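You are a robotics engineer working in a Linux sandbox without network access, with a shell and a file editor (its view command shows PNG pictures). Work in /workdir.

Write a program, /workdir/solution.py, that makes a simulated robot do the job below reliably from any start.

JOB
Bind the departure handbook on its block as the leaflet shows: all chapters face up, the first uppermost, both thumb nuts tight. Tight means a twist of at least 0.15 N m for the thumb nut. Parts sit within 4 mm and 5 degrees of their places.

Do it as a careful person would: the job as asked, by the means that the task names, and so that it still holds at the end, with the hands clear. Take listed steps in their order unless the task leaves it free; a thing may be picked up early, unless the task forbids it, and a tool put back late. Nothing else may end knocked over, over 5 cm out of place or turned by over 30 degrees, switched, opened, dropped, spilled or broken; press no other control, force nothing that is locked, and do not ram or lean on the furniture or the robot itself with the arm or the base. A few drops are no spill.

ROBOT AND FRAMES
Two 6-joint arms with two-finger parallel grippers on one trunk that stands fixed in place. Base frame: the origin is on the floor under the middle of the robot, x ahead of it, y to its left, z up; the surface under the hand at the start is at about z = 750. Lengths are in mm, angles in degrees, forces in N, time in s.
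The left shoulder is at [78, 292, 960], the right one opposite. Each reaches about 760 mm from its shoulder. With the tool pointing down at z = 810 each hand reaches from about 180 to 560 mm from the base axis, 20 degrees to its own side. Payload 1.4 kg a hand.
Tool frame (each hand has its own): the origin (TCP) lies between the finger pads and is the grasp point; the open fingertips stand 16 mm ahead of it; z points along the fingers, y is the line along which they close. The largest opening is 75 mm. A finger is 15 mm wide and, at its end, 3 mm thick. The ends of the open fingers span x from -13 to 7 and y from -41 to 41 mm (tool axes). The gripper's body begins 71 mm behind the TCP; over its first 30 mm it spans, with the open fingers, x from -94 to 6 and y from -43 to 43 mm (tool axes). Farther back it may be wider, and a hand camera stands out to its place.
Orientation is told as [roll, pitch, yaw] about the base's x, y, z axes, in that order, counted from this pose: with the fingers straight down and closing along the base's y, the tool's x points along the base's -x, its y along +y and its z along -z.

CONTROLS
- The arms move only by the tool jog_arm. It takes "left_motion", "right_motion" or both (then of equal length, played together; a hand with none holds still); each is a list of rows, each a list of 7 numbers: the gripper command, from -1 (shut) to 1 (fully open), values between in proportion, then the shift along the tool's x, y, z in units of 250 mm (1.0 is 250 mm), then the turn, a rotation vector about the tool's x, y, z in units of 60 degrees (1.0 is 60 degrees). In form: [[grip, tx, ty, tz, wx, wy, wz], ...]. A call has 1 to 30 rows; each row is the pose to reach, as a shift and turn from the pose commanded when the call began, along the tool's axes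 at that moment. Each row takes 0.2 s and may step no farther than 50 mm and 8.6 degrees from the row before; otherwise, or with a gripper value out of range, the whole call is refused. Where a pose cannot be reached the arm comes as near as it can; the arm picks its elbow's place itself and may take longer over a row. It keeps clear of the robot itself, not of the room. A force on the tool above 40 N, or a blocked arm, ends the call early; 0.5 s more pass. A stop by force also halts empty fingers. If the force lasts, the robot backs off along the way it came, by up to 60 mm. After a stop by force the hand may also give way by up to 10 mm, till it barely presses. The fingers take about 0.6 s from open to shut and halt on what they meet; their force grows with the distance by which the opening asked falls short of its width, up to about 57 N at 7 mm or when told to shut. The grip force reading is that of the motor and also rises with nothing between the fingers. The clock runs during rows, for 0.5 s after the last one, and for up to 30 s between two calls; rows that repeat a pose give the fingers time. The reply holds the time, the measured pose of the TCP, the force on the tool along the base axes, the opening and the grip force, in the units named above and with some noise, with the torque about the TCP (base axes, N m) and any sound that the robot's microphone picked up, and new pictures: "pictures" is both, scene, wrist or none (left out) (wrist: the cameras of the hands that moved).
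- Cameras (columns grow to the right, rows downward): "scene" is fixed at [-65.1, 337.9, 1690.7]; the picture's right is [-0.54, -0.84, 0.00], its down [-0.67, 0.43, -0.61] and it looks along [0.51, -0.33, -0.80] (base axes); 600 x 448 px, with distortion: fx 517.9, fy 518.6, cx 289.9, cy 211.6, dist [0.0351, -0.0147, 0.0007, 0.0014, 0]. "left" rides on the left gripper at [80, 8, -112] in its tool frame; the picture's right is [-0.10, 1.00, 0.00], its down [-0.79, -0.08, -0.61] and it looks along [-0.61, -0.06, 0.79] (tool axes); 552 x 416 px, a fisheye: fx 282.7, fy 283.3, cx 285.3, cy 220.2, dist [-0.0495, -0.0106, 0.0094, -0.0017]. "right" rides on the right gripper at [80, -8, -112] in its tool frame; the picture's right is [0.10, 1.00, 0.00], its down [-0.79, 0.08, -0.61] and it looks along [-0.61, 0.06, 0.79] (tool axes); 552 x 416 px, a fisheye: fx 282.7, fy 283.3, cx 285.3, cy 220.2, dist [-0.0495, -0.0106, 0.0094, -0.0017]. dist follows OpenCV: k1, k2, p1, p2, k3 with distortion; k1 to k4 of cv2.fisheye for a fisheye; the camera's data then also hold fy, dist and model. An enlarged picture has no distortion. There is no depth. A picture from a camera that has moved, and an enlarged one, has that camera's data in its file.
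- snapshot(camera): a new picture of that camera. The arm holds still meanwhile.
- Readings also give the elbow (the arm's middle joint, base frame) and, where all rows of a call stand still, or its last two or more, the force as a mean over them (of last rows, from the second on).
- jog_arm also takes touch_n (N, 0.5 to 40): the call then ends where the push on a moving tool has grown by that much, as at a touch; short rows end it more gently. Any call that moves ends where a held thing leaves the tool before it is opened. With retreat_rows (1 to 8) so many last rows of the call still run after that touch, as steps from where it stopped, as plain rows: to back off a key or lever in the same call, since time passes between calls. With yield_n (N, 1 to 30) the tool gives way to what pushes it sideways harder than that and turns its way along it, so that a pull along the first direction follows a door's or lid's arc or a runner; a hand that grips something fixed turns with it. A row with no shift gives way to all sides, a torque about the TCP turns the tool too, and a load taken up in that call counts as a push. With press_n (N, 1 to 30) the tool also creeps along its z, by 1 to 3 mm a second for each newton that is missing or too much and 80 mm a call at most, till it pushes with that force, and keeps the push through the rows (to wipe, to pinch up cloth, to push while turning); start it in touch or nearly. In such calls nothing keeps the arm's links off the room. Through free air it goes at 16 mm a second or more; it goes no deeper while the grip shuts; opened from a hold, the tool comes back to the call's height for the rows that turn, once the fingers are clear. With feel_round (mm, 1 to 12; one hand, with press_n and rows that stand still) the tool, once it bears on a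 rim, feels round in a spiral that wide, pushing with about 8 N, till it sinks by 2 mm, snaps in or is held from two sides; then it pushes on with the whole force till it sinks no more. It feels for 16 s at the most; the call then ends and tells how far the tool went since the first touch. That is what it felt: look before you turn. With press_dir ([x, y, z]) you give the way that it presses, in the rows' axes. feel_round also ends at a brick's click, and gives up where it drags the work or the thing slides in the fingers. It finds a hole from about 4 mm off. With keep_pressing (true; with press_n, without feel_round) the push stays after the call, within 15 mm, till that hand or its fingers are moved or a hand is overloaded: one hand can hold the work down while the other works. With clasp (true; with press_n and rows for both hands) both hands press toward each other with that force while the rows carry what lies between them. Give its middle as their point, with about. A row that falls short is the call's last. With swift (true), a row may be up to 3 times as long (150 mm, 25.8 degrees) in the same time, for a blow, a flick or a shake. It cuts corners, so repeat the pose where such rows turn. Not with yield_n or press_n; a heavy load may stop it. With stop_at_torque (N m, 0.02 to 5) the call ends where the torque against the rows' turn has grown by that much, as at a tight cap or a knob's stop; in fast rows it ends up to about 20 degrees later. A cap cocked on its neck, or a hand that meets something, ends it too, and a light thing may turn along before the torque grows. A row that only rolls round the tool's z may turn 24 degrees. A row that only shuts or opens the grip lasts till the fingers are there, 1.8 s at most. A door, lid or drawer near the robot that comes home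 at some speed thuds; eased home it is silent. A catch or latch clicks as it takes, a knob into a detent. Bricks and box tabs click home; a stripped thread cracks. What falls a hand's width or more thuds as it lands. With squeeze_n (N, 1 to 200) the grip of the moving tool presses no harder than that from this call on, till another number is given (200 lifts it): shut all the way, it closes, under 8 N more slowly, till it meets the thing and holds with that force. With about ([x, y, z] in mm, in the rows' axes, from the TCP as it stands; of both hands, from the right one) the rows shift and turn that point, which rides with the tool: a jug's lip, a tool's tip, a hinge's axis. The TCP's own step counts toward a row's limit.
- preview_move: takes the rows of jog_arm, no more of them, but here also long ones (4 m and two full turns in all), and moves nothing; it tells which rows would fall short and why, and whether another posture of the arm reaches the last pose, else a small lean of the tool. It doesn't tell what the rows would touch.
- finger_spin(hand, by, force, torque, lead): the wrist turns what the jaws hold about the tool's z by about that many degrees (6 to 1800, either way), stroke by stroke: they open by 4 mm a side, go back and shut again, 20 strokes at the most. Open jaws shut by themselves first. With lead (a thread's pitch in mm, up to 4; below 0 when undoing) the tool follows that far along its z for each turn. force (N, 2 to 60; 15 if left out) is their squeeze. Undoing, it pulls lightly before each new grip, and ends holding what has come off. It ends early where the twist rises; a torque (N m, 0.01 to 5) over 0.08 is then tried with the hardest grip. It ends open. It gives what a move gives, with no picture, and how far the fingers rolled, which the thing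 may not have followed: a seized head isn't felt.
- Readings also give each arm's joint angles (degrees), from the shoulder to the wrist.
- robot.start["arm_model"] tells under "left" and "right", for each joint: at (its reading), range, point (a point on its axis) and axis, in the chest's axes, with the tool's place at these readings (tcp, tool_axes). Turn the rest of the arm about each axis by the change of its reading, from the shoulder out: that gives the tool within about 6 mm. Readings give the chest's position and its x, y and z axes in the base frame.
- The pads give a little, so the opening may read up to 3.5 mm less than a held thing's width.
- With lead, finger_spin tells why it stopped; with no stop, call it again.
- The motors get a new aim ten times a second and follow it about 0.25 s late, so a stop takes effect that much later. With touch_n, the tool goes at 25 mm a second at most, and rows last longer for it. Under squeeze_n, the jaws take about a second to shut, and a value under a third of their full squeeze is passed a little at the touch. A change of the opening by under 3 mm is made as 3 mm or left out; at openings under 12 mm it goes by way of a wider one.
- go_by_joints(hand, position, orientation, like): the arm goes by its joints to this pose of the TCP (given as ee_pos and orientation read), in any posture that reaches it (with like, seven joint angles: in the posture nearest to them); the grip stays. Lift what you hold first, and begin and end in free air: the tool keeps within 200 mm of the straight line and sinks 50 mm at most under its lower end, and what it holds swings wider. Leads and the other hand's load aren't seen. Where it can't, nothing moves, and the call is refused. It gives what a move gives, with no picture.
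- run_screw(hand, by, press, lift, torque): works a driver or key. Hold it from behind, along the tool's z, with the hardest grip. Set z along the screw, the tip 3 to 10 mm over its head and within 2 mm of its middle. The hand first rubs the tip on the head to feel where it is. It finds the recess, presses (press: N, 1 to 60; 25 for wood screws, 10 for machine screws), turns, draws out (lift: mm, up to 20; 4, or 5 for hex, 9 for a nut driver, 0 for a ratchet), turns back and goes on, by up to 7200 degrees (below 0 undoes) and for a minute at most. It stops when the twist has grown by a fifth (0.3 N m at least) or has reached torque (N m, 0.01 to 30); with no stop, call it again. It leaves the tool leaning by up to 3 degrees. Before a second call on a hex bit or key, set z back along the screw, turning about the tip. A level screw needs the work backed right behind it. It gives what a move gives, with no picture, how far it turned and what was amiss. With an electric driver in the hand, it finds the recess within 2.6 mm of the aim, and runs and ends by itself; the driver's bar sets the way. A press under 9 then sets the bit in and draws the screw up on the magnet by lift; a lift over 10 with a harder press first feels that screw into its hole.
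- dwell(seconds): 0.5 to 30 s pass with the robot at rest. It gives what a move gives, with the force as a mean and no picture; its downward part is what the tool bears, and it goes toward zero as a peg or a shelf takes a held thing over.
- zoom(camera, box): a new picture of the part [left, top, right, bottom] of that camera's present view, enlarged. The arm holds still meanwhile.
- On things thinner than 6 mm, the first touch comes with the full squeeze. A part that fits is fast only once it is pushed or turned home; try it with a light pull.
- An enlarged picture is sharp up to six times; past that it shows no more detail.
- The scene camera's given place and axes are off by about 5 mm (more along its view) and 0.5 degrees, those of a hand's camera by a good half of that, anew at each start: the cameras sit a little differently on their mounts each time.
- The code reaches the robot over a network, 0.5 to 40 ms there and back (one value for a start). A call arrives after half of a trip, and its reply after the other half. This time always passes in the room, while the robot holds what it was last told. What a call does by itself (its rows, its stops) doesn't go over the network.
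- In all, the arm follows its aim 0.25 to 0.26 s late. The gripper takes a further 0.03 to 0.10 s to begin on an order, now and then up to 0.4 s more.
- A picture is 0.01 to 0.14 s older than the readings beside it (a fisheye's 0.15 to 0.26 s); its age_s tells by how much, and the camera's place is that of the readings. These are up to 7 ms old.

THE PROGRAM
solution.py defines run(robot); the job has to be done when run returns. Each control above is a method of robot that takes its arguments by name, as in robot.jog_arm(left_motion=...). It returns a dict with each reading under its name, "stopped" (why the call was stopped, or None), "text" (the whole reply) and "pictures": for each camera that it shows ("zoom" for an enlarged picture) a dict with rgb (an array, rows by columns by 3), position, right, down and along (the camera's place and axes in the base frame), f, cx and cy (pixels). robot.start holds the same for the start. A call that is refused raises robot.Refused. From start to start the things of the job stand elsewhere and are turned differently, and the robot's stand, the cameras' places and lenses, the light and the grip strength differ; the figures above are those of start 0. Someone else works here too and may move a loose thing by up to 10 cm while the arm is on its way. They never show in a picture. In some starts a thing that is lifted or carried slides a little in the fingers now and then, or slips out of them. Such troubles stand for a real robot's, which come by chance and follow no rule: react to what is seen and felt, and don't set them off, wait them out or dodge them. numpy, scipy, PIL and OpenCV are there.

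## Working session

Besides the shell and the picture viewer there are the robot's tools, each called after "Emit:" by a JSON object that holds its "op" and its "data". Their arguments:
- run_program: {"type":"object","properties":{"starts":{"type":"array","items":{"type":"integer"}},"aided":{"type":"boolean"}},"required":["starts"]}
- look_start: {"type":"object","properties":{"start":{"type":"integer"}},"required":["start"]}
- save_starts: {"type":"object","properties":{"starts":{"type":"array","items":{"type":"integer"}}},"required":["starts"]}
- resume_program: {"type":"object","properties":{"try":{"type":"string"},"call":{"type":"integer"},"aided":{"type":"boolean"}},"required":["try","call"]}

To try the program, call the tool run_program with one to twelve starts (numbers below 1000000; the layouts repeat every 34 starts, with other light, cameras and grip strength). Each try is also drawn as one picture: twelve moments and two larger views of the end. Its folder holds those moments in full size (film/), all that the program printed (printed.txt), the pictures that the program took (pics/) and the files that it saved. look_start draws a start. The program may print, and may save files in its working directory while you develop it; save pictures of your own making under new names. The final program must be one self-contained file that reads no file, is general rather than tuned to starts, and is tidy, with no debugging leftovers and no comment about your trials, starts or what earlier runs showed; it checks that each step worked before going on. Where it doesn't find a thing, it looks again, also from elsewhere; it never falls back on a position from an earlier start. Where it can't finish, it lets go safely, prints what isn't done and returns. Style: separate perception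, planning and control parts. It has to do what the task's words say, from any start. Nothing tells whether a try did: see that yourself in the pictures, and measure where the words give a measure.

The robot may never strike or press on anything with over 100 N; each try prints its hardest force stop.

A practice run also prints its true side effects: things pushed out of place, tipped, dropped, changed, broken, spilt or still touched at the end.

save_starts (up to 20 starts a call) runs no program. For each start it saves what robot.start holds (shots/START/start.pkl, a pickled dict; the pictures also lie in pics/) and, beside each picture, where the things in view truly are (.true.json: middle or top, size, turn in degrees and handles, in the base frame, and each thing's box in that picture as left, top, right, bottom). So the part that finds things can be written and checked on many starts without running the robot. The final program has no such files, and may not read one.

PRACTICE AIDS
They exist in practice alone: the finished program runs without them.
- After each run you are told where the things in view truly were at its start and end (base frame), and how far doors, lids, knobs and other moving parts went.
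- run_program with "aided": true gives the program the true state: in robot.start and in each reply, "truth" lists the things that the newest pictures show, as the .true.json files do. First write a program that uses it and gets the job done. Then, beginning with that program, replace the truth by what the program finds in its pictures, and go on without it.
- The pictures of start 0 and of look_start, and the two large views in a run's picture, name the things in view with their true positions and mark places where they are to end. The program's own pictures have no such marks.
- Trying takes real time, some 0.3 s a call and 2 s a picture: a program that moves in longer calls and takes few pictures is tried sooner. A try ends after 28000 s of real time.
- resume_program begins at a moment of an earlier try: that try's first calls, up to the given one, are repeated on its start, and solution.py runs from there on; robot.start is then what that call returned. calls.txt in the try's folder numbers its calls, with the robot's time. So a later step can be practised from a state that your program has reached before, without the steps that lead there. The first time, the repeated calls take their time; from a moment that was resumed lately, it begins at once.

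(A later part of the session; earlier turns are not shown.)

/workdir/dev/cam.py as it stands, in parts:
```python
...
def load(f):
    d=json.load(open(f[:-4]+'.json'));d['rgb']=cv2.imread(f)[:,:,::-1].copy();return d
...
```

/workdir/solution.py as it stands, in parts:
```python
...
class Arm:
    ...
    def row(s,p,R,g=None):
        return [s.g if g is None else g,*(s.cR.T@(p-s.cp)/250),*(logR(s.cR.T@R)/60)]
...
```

```bash
cd /workdir
mkdir -p src; cat > src/00_geometry.py <<'E'
"""Binds the departure handbook: chapters, front cover, clamping strip and two thumb nuts.

Lengths are in mm and angles in degrees. The arms' readings are several degrees off, so each
hand measures its work with a camera and moves by the difference that it sees.
"""
import cv2
import numpy as np
from scipy.spatial.transform import Rotation

# ======================================================================================
# Geometry
# ======================================================================================

X, Y, Z = np.eye(3)


def unit(v):
    v = np.asarray(v, float)
    return v / (np.linalg.norm(v, axis=-1, keepdims=True) + 1e-12)


def turn(*vector):
    """The rotation matrix of a rotation vector."""
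    return cv2.Rodrigues(np.radians(np.array(vector, float)))[0]


def turn_of(matrix):
    """The rotation vector of a rotation matrix."""
    return np.degrees(Rotation.from_matrix(matrix).as_rotvec())


def angle_between(a, b):
    return float(np.degrees(np.arccos(np.clip(unit(a) @ unit(b), -1, 1))))


def turn_onto(a, b):
    """The shortest rotation that takes direction a to direction b."""
    return turn(*(unit(np.cross(a, b)) * angle_between(a, b)))


class Pose:
    """A frame: its origin p and its axes, the columns of R."""

    def __init__(self, p=(0, 0, 0), R=None):
        self.p = np.array(p, float)
        self.R = np.eye(3) if R is None else np.array(R, float)

    def __matmul__(self, other):
        if isinstance(other, Pose):
            return Pose(self.p + self.R @ other.p, self.R @ other.R)
        return np.asarray(other, float) @ self.R.T + self.p

    @property
    def inv(self):
        return Pose(-self.R.T @ self.p, self.R.T)

    @property
    def yaw(self):
        return float(np.degrees(np.arctan2(self.R[1, 0], self.R[0, 0])))

    def shifted(self, shift):
        return Pose(self.p + shift, self.R)

    def way_to(self, other):
        """The shift and the rotation vector that lead to another pose."""
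        return other.p - self.p, turn_of(other.R @ self.R.T)

    def toward(self, other, share):
        shift, rotation = self.way_to(other)
        return Pose(self.p + share * shift, turn(*(share * rotation)) @ self.R)


TOOL_DOWN = np.diag([-1.0, 1.0, -1.0])


def tool_pose(reply, hand):
    angles = Rotation.from_euler("xyz", reply[hand + "_orientation"], degrees=True)
    return Pose(reply[hand + "_ee_pos"], angles.as_matrix() @ TOOL_DOWN)


class Chain:
    """Forward and inverse kinematics of one arm."""

    JOINTS = [0, 1, 3, 4, 5, 6]
    WEIGHT = np.array([1, 1, 1, 3, 3, 3.0])

    def __init__(self, start, hand):
        model = start["arm_model"][hand]
        chest = Pose(start["chest position"], np.array(start["chest axes"]).T)
        self.home = np.array(model["at"])[self.JOINTS]
        self.low, self.high = np.array(model["range"])[self.JOINTS].T
        self.points = chest @ np.array(model["point"])[self.JOINTS]
        self.axes = unit(np.array(model["axis"])[self.JOINTS] @ chest.R.T)
        axes = Rotation.from_matrix(chest.R @ np.array(model["tool_axes"]).T).as_matrix()
        self.tool = Pose(chest @ model["tcp"], axes)

    def links(self, q):
        """The tool's pose, and a point on each joint's axis with that axis."""
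        frame, points, axes = Pose(), [], []
        for point, axis, angle in zip(self.points, self.axes, q - self.home):
            points.append(frame @ point)
            axes.append(frame.R @ axis)
            R = turn(*(axis * angle))
            frame = frame @ Pose(point - R @ point, R)
        return frame @ self.tool, np.array(points), np.array(axes)

    def pose(self, q):
        return self.links(q)[0]

    def solve(self, pose, near):
        """The joint angles for a tool pose, and by how much they miss it."""
        q = np.array(near, float)
        for _ in range(40):
            tool, points, axes = self.links(q)
            error = np.concatenate(tool.way_to(pose)) * self.WEIGHT
            if np.abs(error).max() < 2e-3:
                break
            J = np.hstack([np.radians(np.cross(axes, tool.p - points)), axes]).T
            J = J * self.WEIGHT[:, None]
            step = np.linalg.solve(J.T @ J + 0.02 * np.eye(6), J.T @ error)
            step *= min(1.0, 15 / (np.abs(step).max() + 1e-9))
            q = np.clip(q + step, self.low, self.high)
        return q, float(np.linalg.norm(error))

    def room(self, q):
        """How far the joints are from their ends; a stretched elbow counts as an end."""
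        return float(min((q - self.low).min(), (self.high - q).min(), (q[2] - 14) / 3))


E
cat > src/30_control.py <<'E'
# ======================================================================================
# Control
# ======================================================================================


class Trouble(Exception):
    """A step did not work."""


class Slipped(Trouble):
    """What the hand held has left it."""


class Arm:
    """One arm, driven joint by joint, with its aims set ahead for friction and sag."""

    STIFFNESS = np.array([80, 80, 80, 10, 10, 10.0])        # N m / rad
    FRICTION = np.array([0.35, 1.45, 1.0, 1.3, 0.85, 0.7])   # lag of a sliding joint
    SHORTEST = np.array([0.25, 0.4, 0.4, 0.4, 0.3, 0.3])     # jump of a joint that breaks free
    ROUGH = np.array([0.2, 0.3, 0.35, 0.5, 0.45, 0.6])
    FINE = np.array([0.1, 0.17, 0.2, 0.25, 0.2, 0.35])
    WIDEST = 75.0

    def __init__(self, robot, hand):
        self.robot, self.hand = robot, hand
        self.chain = Chain(robot.start, hand)
        self.opening = self.WIDEST
        self.load = (0.0, np.zeros(3))
        self.lag = np.c_[np.zeros(6), self.FRICTION]
        self.lag_spread = np.tile(np.diag([0.3, 0.2]) ** 2, (6, 1, 1))
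        self._read(robot.start)
        self.anchor()

    def _read(self, reply):
        self.reply = reply
        self.pose = tool_pose(reply, self.hand)
        self.width = reply[self.hand + "_grip_width"]
        self.force = np.array(reply[self.hand + "_wrist_force"])
        coarse = np.array(reply[self.hand + "_joint angles"])[Chain.JOINTS]
        self.q = self.chain.solve(self.pose, coarse)[0]

    def anchor(self):
        """Makes the commanded pose known, by commanding the present one absolutely."""
        self.aim = np.clip(self.q + self._rest_lead(self.q), self.chain.low + 1.5,
                           self.chain.high - 1.5)
        self.aim_pose = self.chain.pose(self.aim)
        angles = Rotation.from_matrix(self.aim_pose.R @ TOOL_DOWN).as_euler("xyz", degrees=True)
        try:
            self._read(self.robot.go_by_joints(
                hand=self.hand, position=self.aim_pose.p.tolist(), orientation=angles.tolist(),
                like=np.insert(self.aim, 2, 0.0).tolist()))
        except self.robot.Refused as e: #DBG
            print("anchor refused", e) #DBG
            self.aim, self.aim_pose = self.q, self.pose #DBG
        except self.robot.Refused:
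            self.aim, self.aim_pose = self.q, self.pose

    def wait(self, seconds=0.5):
        self._read(self.robot.dwell(seconds=seconds))

    def lead_for(self, q, force, at=(0, 0, 0)):
        """How far the aims must lead the joints for a point of the tool to exert a force."""
        tool, points, axes = self.chain.links(q)
        torque = np.cross(axes, tool @ at - points) @ np.asarray(force, float) / 1000
        return np.degrees(torque / self.STIFFNESS)

    def _rest_lead(self, q):
        weight, centre = self.load
        return self.lag[:, 0] + self.lead_for(q, weight * Z, centre)

    def aim_for(self, q, way=0.0):
        """The aim that brings the joints to q when they move the given way (-1 to 1 each)."""
        return q + self._rest_lead(q) + way * self.lag[:, 1]

    def _learn(self, way, travel=0.0):
        """Updates sag and friction (a Kalman filter) for the joints that have just slid."""
        self.lag_spread += np.diag([0.05, 0.02]) ** 2 * (1 + min(travel, 60) / 2)
        surprise = self.aim - self.aim_for(self.q, way)
        for j in np.flatnonzero(way):
            h = np.array([1.0, way[j]])
            gain = self.lag_spread[j] @ h / (h @ self.lag_spread[j] @ h + 0.12 ** 2)
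            self.lag[j] += gain * np.clip(surprise[j], -0.8, 0.8)
            self.lag_spread[j] -= np.outer(gain, h @ self.lag_spread[j])
        self.lag[:, 0] = np.clip(self.lag[:, 0], -2, 2)
        self.lag[:, 1] = np.clip(self.lag[:, 1], 0.4 * self.FRICTION, 1.7 * self.FRICTION)

    def play(self, aims, **options):
        """Runs through joint aims, one a row. Returns why it stopped early, or None."""
        aims = [np.clip(a, self.chain.low + 0.2, self.chain.high - 0.2) for a in aims]
        for first in range(0, len(aims), 30):
            part = aims[first:first + 30]
            poses = [self.chain.pose(aim) for aim in part]
            grip = 2 * self.opening / self.WIDEST - 1
            steps = [self.aim_pose.inv @ pose for pose in poses]
            rows = [np.r_[grip, s.p / 250, turn_of(s.R) / 60].tolist() for s in steps]
            reply = self.robot.jog_arm(**{self.hand + "_motion": rows}, **options)
            self._read(reply)
            self.aim, self.aim_pose = part[-1], poses[-1]
            why = reply["stopped"] or ("out of reach" if "out of reach" in reply["text"] else None)
            odd_lines(reply) #DBG
            if why:
                self.wait()
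                self.anchor()
                if "left the tool" in why:
                    raise Slipped(why)
                return why
        return None

    def follow(self, path, learn=True, **options):
        """Moves along joint angles, one set a row, and comes to rest."""
        steps = np.diff([self.q] + list(path), axis=0)
        ways = np.clip(steps / 0.04, -1, 1)
        aims = [self.aim_for(q, 0.9 * way) for q, way in zip(path, ways)]
        travel = np.abs(path[-1] - self.q).max()
        why = self.play(aims + aims[-1:] * 2, **options)
        if why:
            raise Trouble(f"the {self.hand} arm was stopped: {why}")
        if learn:
            sliding = (np.abs(steps[-3:].sum(0)) > 0.5) & (np.abs(ways[-1]) == 1)
            self._learn(ways[-1] * sliding, travel)

    def joints_for(self, pose, near=None):
        q, miss = self.chain.solve(pose, self.q if near is None else near)
        if miss > 2:
            raise Trouble(f"the {self.hand} arm does not reach {pose.p.round()}")
        return q

    def path_through(self, goals, step, swing):
        """Rows through goals: a pose is reached in a straight line, joint angles by the joints."""
        path = [self.q]
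        for goal in goals:
            start = path[-1]
            here = self.chain.pose(start)
            if isinstance(goal, Pose):
                shift, rotation = here.way_to(goal)
                rows = max(np.linalg.norm(shift) / step, np.linalg.norm(rotation) / swing)
                for share in np.linspace(0, 1, int(rows) + 2)[1:]:
                    path.append(self.joints_for(here.toward(goal, share), path[-1]))
            else:
                poses = [self.chain.pose(q) for q in np.linspace(start, goal, 9)]
                ways = np.array([a.way_to(b) for a, b in zip(poses, poses[1:])])
                rows = 8 * (np.linalg.norm(ways, axis=2) / [step, swing]).max()
                path.extend(np.linspace(start, goal, int(rows) + 2)[1:])
        return path[1:]

    def move(self, *goals, step=25.0, swing=5.0, **options):
        """Moves through goals, by at most step and swing a row, easing in and out."""
        path = [self.q] + self.path_through(goals, step, swing)
        path.insert(1, path[0] + 0.3 * (path[1] - path[0]))
        path.insert(-1, path[-1] + 0.3 * (path[-2] - path[-1]))
        self.follow(path[1:], **options)

    def settle(self, goal, tolerance=ROUGH, tries=4):
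        """Nudges each joint that is off its goal, and leaves the others stuck where they are.

        A joint cannot slide by less than one jump, so for a shorter way it takes a run-up.
        """
        goal = self.joints_for(goal) if isinstance(goal, Pose) else goal
        extra = np.zeros(6)
        for _ in range(tries):
            before, error = self.q, np.clip(goal - self.q, -3, 3)
            way = np.sign(error) * (np.abs(error) > tolerance)
            if not way.any():
                break
            short = (way != 0) & (np.abs(error) < self.SHORTEST)
            end = self.aim_for(before + error * np.abs(way) + way * extra, way)
            start = self.aim_for(before - short * way * (self.SHORTEST + 0.15), -way * short)
            run_up = [(self.aim + start) / 2] + [start] * 2 if short.any() else []
            why = self.play(run_up + [end + s * (start - end) for s in (0.5, 0.2, 0, 0, 0)])
            if why:
                raise Trouble(f"the {self.hand} arm was stopped: {why}")
            slid = way * (self.q - before) > 0.15
            extra = np.where(slid | short, 0, extra + 0.15) * np.abs(way)
            self._learn(way * (slid | short))
        dbg("settle", self.hand, _, (goal - self.q).round(2), "lag", self.lag.T.round(2).tolist(), level=2) #DBG

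    def set_opening(self, opening, **options):
        self.opening = opening
        self.play([self.aim_for(self.q)] * 4, **options)


E
cat > dev/dbg.py <<'E'
import pickle, time
np.set_printoptions(precision=2, suppress=True, linewidth=220)
_LOG = open('log.txt', 'w')
def dbg(*a, level=1):
    print(*a, file=_LOG, flush=True)
def odd_lines(r):
    for l in r['text'].split('\n'):
        if not l.startswith(('time_s', 'left_', 'right_', 'chest', 'left joints allow', 'right joints allow')): dbg('  REPLY', r.get('time_s'), l)
def ps(P): return f"{P.p.round(1)} {turn_of(P.R).round(1)}"
def truth(r, name): return [t for t in r.get('truth', []) if name in t['name']]
E
cat > build.sh <<'E'
#!/bin/bash
# build.sh final | build.sh [extra dev files]
cd /workdir
if [ "$1" = final ]; then cat src/*.py | grep -v '#DBG$' > solution.py
else cat src/*.py dev/dbg.py "$@" > solution.py; fi
python3 -m py_compile solution.py && wc -l solution.py
E
chmod +x build.sh
cat > dev/e4.py <<'E'
def run(robot):
    L,R=Arm(robot,'left'),Arm(robot,'right')
    T={t['name']:t for t in robot.start['truth']}
    b=np.array(T['back cover']['centre']);so=np.array(T['chapter sorter']['centre']);yaw=T['chapter sorter']['yaw']+90
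    out=[]
    def snap(A,tag,box=None):
        r=robot.zoom(camera=A.hand,box=box) if box else robot.snapshot(camera=A.hand)
        out.append(dict(tag=tag,hand=A.hand,pic=r['pictures']['zoom' if box else A.hand],q=A.q,p=A.pose.p,R=A.pose.R,width=A.width,truth=r['truth']))
    def cam(A,p,Rm): return Pose(np.array(p)-Rm@[80,8 if A is L else -8,-112],Rm)
    if R.pose.p[2]<1000:R.move(Pose([*R.pose.p[:2],1000],turn(0,-10,0)@TOOL_DOWN))
    L.move(cam(L,[300,270,1100],turn(0,-5,0)@TOOL_DOWN));snap(L,'lsurvey');snap(L,'ltips',[190,140,390,250])
    R.move(cam(R,[270,-250,1120],turn(0,-10,0)@TOOL_DOWN));snap(R,'rsurvey');snap(R,'rtips',[190,140,390,250])
    L.move(cam(L,[b[0],b[1]+70,1075],turn(-20,0,0)@turn(0,0,90)@TOOL_DOWN));snap(L,'station');snap(L,'posts',[205,90,365,170])
    S=Pose([so[0],so[1],904],turn(0,0,yaw));R.opening=18
    P=S@cam(R,[-150,-53,150],turn(0,-22,0)@TOOL_DOWN);R.move(P);R.settle(P,Arm.FINE,6);snap(R,'rlook')
    P=S@Pose([0,-45,45],turn(0,-45,0)@TOOL_DOWN);R.move(P);R.settle(P,Arm.FINE,6);snap(R,'rpre')
    L.move(cam(L,[b[0],b[1]+170,1040],turn(-15,0,0)@turn(0,0,90)@TOOL_DOWN));snap(L,'board')
    pickle.dump(dict(start={k:v for k,v in robot.start.items() if k!='pictures'},shots=out),open('shots.pkl','wb'))
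E
./build.sh dev/e4.py
```

```text
338 solution.py
```

Emit:
{"op": "run_program", "data": {"starts": [2,11,15,21,30,32], "aided": true}}

```text
start 2: the program ran to its end; ended at 36 s after 25 calls; force stops 0; side effects: none; picture: runs/008_start2/film.png
truly, at the start (base frame, mm): daily life chapter middle [374.0, -243.0, 835.0], turned 132.0 degrees; enrolment chapter middle [374.0, -123.0, 835.0], turned 121.0 degrees; insurance chapter middle [374.0, -303.0, 835.0], turned 106.0 degrees; bank chapter middle [374.0, -183.0, 835.0], turned 90.0 degrees; housing chapter middle [374.0, -93.0, 835.0], turned 73.0 degrees; flight chapter middle [374.0, -273.0, 835.0], turned 59.0 degrees; visa chapter middle [374.0, -153.0, 835.0], turned 48.0 degrees; front cover middle [374.0, -213.0, 830.0], turned 90.0 degrees; clamping strip middle [444.0, 408.0, 772.0], turned -100.0 degrees; thumb nut middle [308.0, 403.0, 757.0], turned -158.0 degrees; thumb nut middle [442.0, 341.0, 757.0], turned -45.0 degrees; back cover middle [408.0, 219.0, 835.0], turned -90.0 degrees; binding block middle [408.0, 220.0, 782.0], turned -90.0 degrees; chapter sorter middle [374.0, -199.0, 778.0], turned -90.0 degrees; fastener board middle [448.0, 432.0, 760.0], turned -100.0 degrees
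truly, at the end (base frame, mm): daily life chapter middle [374.0, -243.0, 835.0], turned 132.0 degrees; enrolment chapter middle [374.0, -123.0, 835.0], turned 121.0 degrees; insurance chapter middle [374.0, -303.0, 835.0], turned 106.0 degrees; bank chapter middle [374.0, -183.0, 835.0], turned 90.0 degrees; housing chapter middle [374.0, -93.0, 835.0], turned 73.0 degrees; flight chapter middle [374.0, -273.0, 835.0], turned 59.0 degrees; visa chapter middle [374.0, -153.0, 835.0], turned 48.0 degrees; front cover middle [374.0, -213.0, 830.0], turned 90.0 degrees; clamping strip middle [444.0, 408.0, 772.0], turned -100.0 degrees; thumb nut middle [308.0, 403.0, 757.0], turned -158.0 degrees; thumb nut middle [442.0, 341.0, 757.0], turned -45.0 degrees; fastener board middle [448.0, 432.0, 760.0], turned -100.0 degrees; chapter sorter middle [374.0, -199.0, 778.0], turned -90.0 degrees; back cover middle [408.0, 219.0, 835.0], turned -90.0 degrees; binding block middle [408.0, 220.0, 782.0], turned -90.0 degrees; leaflet middle [745.0, 217.0, 883.0], turned -80.0 degrees

start 11: the program ran to its end; ended at 31 s after 22 calls; force stops 0; side effects: none; picture: runs/008_start11/film.png
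truly, at the start (base frame, mm): daily life chapter middle [474.0, -395.0, 835.0], turned 136.0 degrees; enrolment chapter middle [465.0, -276.0, 835.0], turned 125.0 degrees; insurance chapter middle [479.0, -455.0, 835.0], turned 111.0 degrees; bank chapter middle [469.0, -336.0, 835.0], turned 95.0 degrees; housing chapter middle [462.0, -246.0, 835.0], turned 78.0 degrees; flight chapter middle [477.0, -425.0, 835.0], turned 64.0 degrees; visa chapter middle [467.0, -306.0, 835.0], turned 53.0 degrees; front cover middle [472.0, -365.0, 830.0], turned 95.0 degrees; clamping strip middle [460.0, 238.0, 772.0], turned -86.0 degrees; thumb nut middle [438.0, 323.0, 762.0], turned -109.0 degrees; thumb nut middle [508.0, 201.0, 762.0], turned -28.0 degrees; fastener board middle [458.0, 263.0, 760.0], turned -86.0 degrees; back cover middle [458.0, 69.0, 835.0], turned -90.0 degrees; binding block middle [458.0, 70.0, 782.0], turned -90.0 degrees; chapter sorter middle [471.0, -351.0, 778.0], turned -85.0 degrees
truly, at the end (base frame, mm): daily life chapter middle [474.0, -395.0, 835.0], turned 136.0 degrees; enrolment chapter middle [465.0, -276.0, 835.0], turned 125.0 degrees; insurance chapter middle [479.0, -455.0, 835.0], turned 111.0 degrees; bank chapter middle [469.0, -336.0, 835.0], turned 95.0 degrees; housing chapter middle [462.0, -246.0, 835.0], turned 78.0 degrees; flight chapter middle [477.0, -425.0, 835.0], turned 64.0 degrees; visa chapter middle [467.0, -306.0, 835.0], turned 53.0 degrees; front cover middle [472.0, -365.0, 830.0], turned 95.0 degrees; clamping strip middle [460.0, 238.0, 772.0], turned -86.0 degrees; thumb nut middle [438.0, 323.0, 762.0], turned -109.0 degrees; thumb nut middle [508.0, 201.0, 762.0], turned -28.0 degrees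; fastener board middle [458.0, 263.0, 760.0], turned -86.0 degrees; chapter sorter middle [471.0, -351.0, 778.0], turned -85.0 degrees; back cover middle [458.0, 69.0, 835.0], turned -90.0 degrees; binding block middle [458.0, 70.0, 782.0], turned -90.0 degrees; leaflet middle [806.0, 62.0, 883.0], turned -79.0 degrees

start 15: the program ran to its end; ended at 29 s after 21 calls; force stops 0; side effects: none; picture: runs/008_start15/film.png
truly, at the start (base frame, mm): daily life chapter middle [406.0, -395.0, 835.0], turned 119.0 degrees; enrolment chapter middle [432.0, -278.0, 835.0], turned 108.0 degrees; insurance chapter middle [393.0, -454.0, 835.0], turned 94.0 degrees; bank chapter middle [419.0, -337.0, 835.0], turned 77.0 degrees; housing chapter middle [439.0, -249.0, 835.0], turned 61.0 degrees; flight chapter middle [399.0, -425.0, 835.0], turned 47.0 degrees; visa chapter middle [426.0, -308.0, 835.0], turned 36.0 degrees; front cover middle [413.0, -366.0, 830.0], turned 77.0 degrees; clamping strip middle [416.0, 261.0, 772.0], turned -102.0 degrees; thumb nut middle [434.0, 191.0, 757.0], turned -62.0 degrees; thumb nut middle [504.0, 284.0, 765.0], turned -170.0 degrees; fastener board middle [421.0, 286.0, 760.0], turned -102.0 degrees; back cover middle [408.0, 69.0, 835.0], turned -90.0 degrees; binding block middle [408.0, 70.0, 782.0], turned -90.0 degrees; chapter sorter middle [416.0, -352.0, 778.0], turned -103.0 degrees
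truly, at the end (base frame, mm): daily life chapter middle [406.0, -395.0, 835.0], turned 119.0 degrees; enrolment chapter middle [432.0, -278.0, 835.0], turned 108.0 degrees; insurance chapter middle [393.0, -454.0, 835.0], turned 94.0 degrees; bank chapter middle [419.0, -337.0, 835.0], turned 77.0 degrees; housing chapter middle [439.0, -249.0, 835.0], turned 61.0 degrees; flight chapter middle [399.0, -425.0, 835.0], turned 47.0 degrees; visa chapter middle [426.0, -308.0, 835.0], turned 36.0 degrees; front cover middle [413.0, -366.0, 830.0], turned 77.0 degrees; clamping strip middle [416.0, 261.0, 772.0], turned -102.0 degrees; thumb nut middle [434.0, 191.0, 757.0], turned -62.0 degrees; thumb nut middle [504.0, 284.0, 765.0], turned -170.0 degrees; fastener board middle [421.0, 286.0, 760.0], turned -102.0 degrees; chapter sorter middle [416.0, -352.0, 778.0], turned -103.0 degrees; back cover middle [408.0, 69.0, 835.0], turned -90.0 degrees; binding block middle [408.0, 70.0, 782.0], turned -90.0 degrees; leaflet middle [708.0, 80.0, 883.0], turned -94.0 degrees

start 21: the program crashed; ended at 9 s after 8 calls; force stops 0; side effects: none; picture: runs/008_start21/film.png
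truly, at the start (base frame, mm): daily life chapter middle [482.0, -243.0, 835.0], turned 125.0 degrees; enrolment chapter middle [496.0, -124.0, 835.0], turned 114.0 degrees; insurance chapter middle [475.0, -302.0, 835.0], turned 100.0 degrees; bank chapter middle [489.0, -183.0, 835.0], turned 83.0 degrees; housing chapter middle [499.0, -94.0, 835.0], turned 67.0 degrees; flight chapter middle [478.0, -273.0, 835.0], turned 53.0 degrees; visa chapter middle [492.0, -153.0, 835.0], turned 42.0 degrees; front cover middle [485.0, -213.0, 830.0], turned 83.0 degrees; clamping strip middle [548.0, 373.0, 772.0], turned -89.0 degrees; thumb nut middle [448.0, 426.0, 765.0], turned -140.0 degrees; thumb nut middle [620.0, 468.0, 757.0], turned -60.0 degrees; fastener board middle [548.0, 398.0, 760.0], turned -89.0 degrees; back cover middle [508.0, 219.0, 835.0], turned -90.0 degrees; chapter sorter middle [487.0, -198.0, 778.0], turned -97.0 degrees; binding block middle [508.0, 220.0, 782.0], turned -90.0 degrees
truly, at the end (base frame, mm): daily life chapter middle [482.0, -243.0, 835.0], turned 125.0 degrees; enrolment chapter middle [496.0, -124.0, 835.0], turned 114.0 degrees; insurance chapter middle [475.0, -302.0, 835.0], turned 100.0 degrees; bank chapter middle [489.0, -183.0, 835.0], turned 83.0 degrees; housing chapter middle [499.0, -94.0, 835.0], turned 67.0 degrees; flight chapter middle [478.0, -273.0, 835.0], turned 53.0 degrees; visa chapter middle [492.0, -153.0, 835.0], turned 42.0 degrees; front cover middle [485.0, -213.0, 830.0], turned 83.0 degrees; clamping strip middle [548.0, 373.0, 772.0], turned -89.0 degrees; thumb nut middle [448.0, 426.0, 765.0], turned -140.0 degrees; thumb nut middle [620.0, 468.0, 757.0], turned -60.0 degrees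; back cover middle [508.0, 219.0, 835.0], turned -90.0 degrees; binding block middle [508.0, 220.0, 782.0], turned -90.0 degrees; chapter sorter middle [487.0, -198.0, 778.0], turned -97.0 degrees; fastener board middle [548.0, 398.0, 760.0], turned -89.0 degrees; leaflet middle [808.0, 237.0, 883.0], turned -79.0 degrees
Traceback (most recent call last):
  File "solution.py", line 333, in run
    L.move(cam(L,[b[0],b[1]+70,1075],turn(-20,0,0)@turn(0,0,90)@TOOL_DOWN));snap(L,'station');snap(L,'posts',[205,90,365,170])
    ~~~~~~^^^^^^^^^^^^^^^^^^^^^^^^^^^^^^^^^^^^^^^^^^^^^^^^^^^^^^^^^^^^^^^^^
  File "solution.py", line 277, in move
    path = [self.q] + self.path_through(goals, step, swing)
                      ~~~~~~~~~~~~~~~~~^^^^^^^^^^^^^^^^^^^^
  File "solution.py", line 267, in path_through
    path.append(self.joints_for(here.toward(goal, share), path[-1]))
                ~~~~~~~~~~~~~~~^^^^^^^^^^^^^^^^^^^^^^^^^^^^^^^^^^^^
  File "solution.py", line 254, in joints_for
    raise Trouble(f"the {self.hand} arm does not reach {pose.p.round()}")
<run_path>.Trouble: the left arm does not reach [469. 302. 961.]

start 30: the program crashed; ended at 29 s after 20 calls; force stops 0; side effects: none; picture: runs/008_start30/film.png
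truly, at the start (base frame, mm): daily life chapter middle [452.0, -196.0, 835.0], turned 127.0 degrees; enrolment chapter middle [461.0, -76.0, 835.0], turned 116.0 degrees; insurance chapter middle [447.0, -256.0, 835.0], turned 102.0 degrees; bank chapter middle [456.0, -136.0, 835.0], turned 86.0 degrees; housing chapter middle [463.0, -47.0, 835.0], turned 69.0 degrees; flight chapter middle [449.0, -226.0, 835.0], turned 55.0 degrees; visa chapter middle [459.0, -106.0, 835.0], turned 44.0 degrees; front cover middle [454.0, -166.0, 830.0], turned 86.0 degrees; clamping strip middle [458.0, 435.0, 772.0], turned -90.0 degrees; thumb nut middle [356.0, 389.0, 757.0], turned -41.0 degrees; thumb nut middle [518.0, 396.0, 762.0], turned -114.0 degrees; fastener board middle [458.0, 460.0, 760.0], turned -90.0 degrees; back cover middle [458.0, 269.0, 835.0], turned -90.0 degrees; binding block middle [458.0, 270.0, 782.0], turned -90.0 degrees; chapter sorter middle [455.0, -152.0, 778.0], turned -94.0 degrees
truly, at the end (base frame, mm): daily life chapter middle [452.0, -196.0, 835.0], turned 127.0 degrees; enrolment chapter middle [461.0, -76.0, 835.0], turned 116.0 degrees; insurance chapter middle [447.0, -256.0, 835.0], turned 102.0 degrees; bank chapter middle [456.0, -136.0, 835.0], turned 86.0 degrees; housing chapter middle [463.0, -47.0, 835.0], turned 69.0 degrees; flight chapter middle [449.0, -226.0, 835.0], turned 55.0 degrees; visa chapter middle [459.0, -106.0, 835.0], turned 44.0 degrees; front cover middle [454.0, -166.0, 830.0], turned 86.0 degrees; clamping strip middle [458.0, 435.0, 772.0], turned -90.0 degrees; thumb nut middle [356.0, 389.0, 757.0], turned -41.0 degrees; thumb nut middle [518.0, 396.0, 762.0], turned -114.0 degrees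; back cover middle [458.0, 269.0, 835.0], turned -90.0 degrees; chapter sorter middle [455.0, -152.0, 778.0], turned -94.0 degrees; binding block middle [458.0, 270.0, 782.0], turned -90.0 degrees; fastener board middle [458.0, 460.0, 760.0], turned -90.0 degrees; leaflet middle [783.0, 251.0, 883.0], turned -80.0 degrees
Traceback (most recent call last):
  File "solution.py", line 337, in run
    L.move(cam(L,[b[0],b[1]+170,1040],turn(-15,0,0)@turn(0,0,90)@TOOL_DOWN));snap(L,'board')
    ~~~~~~^^^^^^^^^^^^^^^^^^^^^^^^^^^^^^^^^^^^^^^^^^^^^^^^^^^^^^^^^^^^^^^^^^
  File "solution.py", line 277, in move
    path = [self.q] + self.path_through(goals, step, swing)
                      ~~~~~~~~~~~~~~~~~^^^^^^^^^^^^^^^^^^^^
  File "solution.py", line 267, in path_through
    path.append(self.joints_for(here.toward(goal, share), path[-1]))
                ~~~~~~~~~~~~~~~^^^^^^^^^^^^^^^^^^^^^^^^^^^^^^^^^^^^
  File "solution.py", line 254, in joints_for
    raise Trouble(f"the {self.hand} arm does not reach {pose.p.round()}")
<run_path>.Trouble: the left arm does not reach [465. 442. 925.]

start 32: the program ran to its end; ended at 30 s after 22 calls; force stops 0; side effects: none; picture: runs/008_start32/film.png
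truly, at the start (base frame, mm): daily life chapter middle [429.0, -288.0, 835.0], turned 131.0 degrees; enrolment chapter middle [431.0, -168.0, 835.0], turned 120.0 degrees; insurance chapter middle [428.0, -348.0, 835.0], turned 106.0 degrees; bank chapter middle [430.0, -228.0, 835.0], turned 89.0 degrees; housing chapter middle [432.0, -138.0, 835.0], turned 72.0 degrees; flight chapter middle [429.0, -318.0, 835.0], turned 58.0 degrees; visa chapter middle [431.0, -198.0, 835.0], turned 47.0 degrees; front cover middle [430.0, -258.0, 830.0], turned 89.0 degrees; clamping strip middle [491.0, 361.0, 772.0], turned -123.0 degrees; thumb nut middle [386.0, 385.0, 762.0], turned -32.0 degrees; thumb nut middle [563.0, 419.0, 762.0], turned -108.0 degrees; back cover middle [458.0, 169.0, 835.0], turned -90.0 degrees; binding block middle [458.0, 170.0, 782.0], turned -90.0 degrees; chapter sorter middle [430.0, -244.0, 778.0], turned -91.0 degrees; fastener board middle [504.0, 382.0, 760.0], turned -123.0 degrees
truly, at the end (base frame, mm): daily life chapter middle [429.0, -288.0, 835.0], turned 131.0 degrees; enrolment chapter middle [431.0, -168.0, 835.0], turned 120.0 degrees; insurance chapter middle [428.0, -348.0, 835.0], turned 106.0 degrees; bank chapter middle [430.0, -228.0, 835.0], turned 89.0 degrees; housing chapter middle [432.0, -138.0, 835.0], turned 72.0 degrees; flight chapter middle [429.0, -318.0, 835.0], turned 58.0 degrees; visa chapter middle [431.0, -198.0, 835.0], turned 47.0 degrees; front cover middle [430.0, -258.0, 830.0], turned 89.0 degrees; clamping strip middle [491.0, 361.0, 772.0], turned -123.0 degrees; thumb nut middle [386.0, 385.0, 762.0], turned -32.0 degrees; thumb nut middle [563.0, 419.0, 762.0], turned -108.0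 degrees; fastener board middle [504.0, 382.0, 760.0], turned -123.0 degrees; chapter sorter middle [430.0, -244.0, 778.0], turned -91.0 degrees; back cover middle [458.0, 169.0, 835.0], turned -90.0 degrees; binding block middle [458.0, 170.0, 782.0], turned -90.0 degrees; leaflet middle [779.0, 176.0, 883.0], turned -91.0 degrees
```

```bash
cd /workdir; cat runs/008_start{2,11,30}/log.txt | cut -c1-200; python3 - <<'E'
import pickle,cv2,numpy as np
rows=[]
for st in(2,11,32):
    d=pickle.load(open(f'runs/008_start{st}/shots.pkl','rb'))['shots']
    r=[]
    for s in d:
        if s['tag'] in('lsurvey','ltips','rsurvey','station','posts','rlook'):
            c=np.zeros((416,552,3),np.uint8);i=s['pic']['rgb'][:416,:,::-1];c[:i.shape[0],:i.shape[1]]=i;r.append(cv2.resize(c,None,fx=.6,fy=.6,interpolation=cv2.INTER_AREA))
    rows.append(np.hstack(r))
cv2.imwrite('out/a.png',np.vstack(rows))
E
```

```text
settle right 2 [-0.02 -0.09  0.06 -0.24  0.18 -0.22] lag [[-0.08, -0.11, -0.24, -0.02, -0.11, -0.21], [0.33, 1.37, 1.29, 1.27, 0.94, 0.67]]
settle right 5 [-0.02 -0.13  0.17 -0.18 -0.19  0.17] lag [[-0.02, -0.16, -0.22, -0.05, -0.06, -0.0], [0.49, 1.03, 1.3, 1.28, 1.0, 0.54]]
settle right 4 [ 0.08  0.06 -0.05  0.07  0.07  0.34] lag [[0.0, -0.12, -0.33, 0.15, 0.01, 0.07], [0.46, 1.39, 1.08, 1.24, 0.94, 0.81]]
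settle right 1 [-0.02 -0.04  0.15 -0.13  0.07 -0.22] lag [[-0.08, -0.03, -0.32, 0.13, -0.15, -0.16], [0.48, 1.34, 1.08, 1.24, 0.97, 0.75]]
settle right 2 [ 0.06  0.1   0.   -0.06  0.11  0.06] lag [[0.13, -0.52, 0.15, -0.3, 0.19, 0.02], [0.39, 1.29, 1.08, 1.37, 0.92, 0.71]]
settle right 3 [ 0.03  0.09 -0.02  0.06  0.07 -0.16] lag [[-0.02, -0.37, 0.21, -0.43, 0.09, -0.05], [0.41, 1.2, 1.09, 1.4, 0.9, 0.75]]
```

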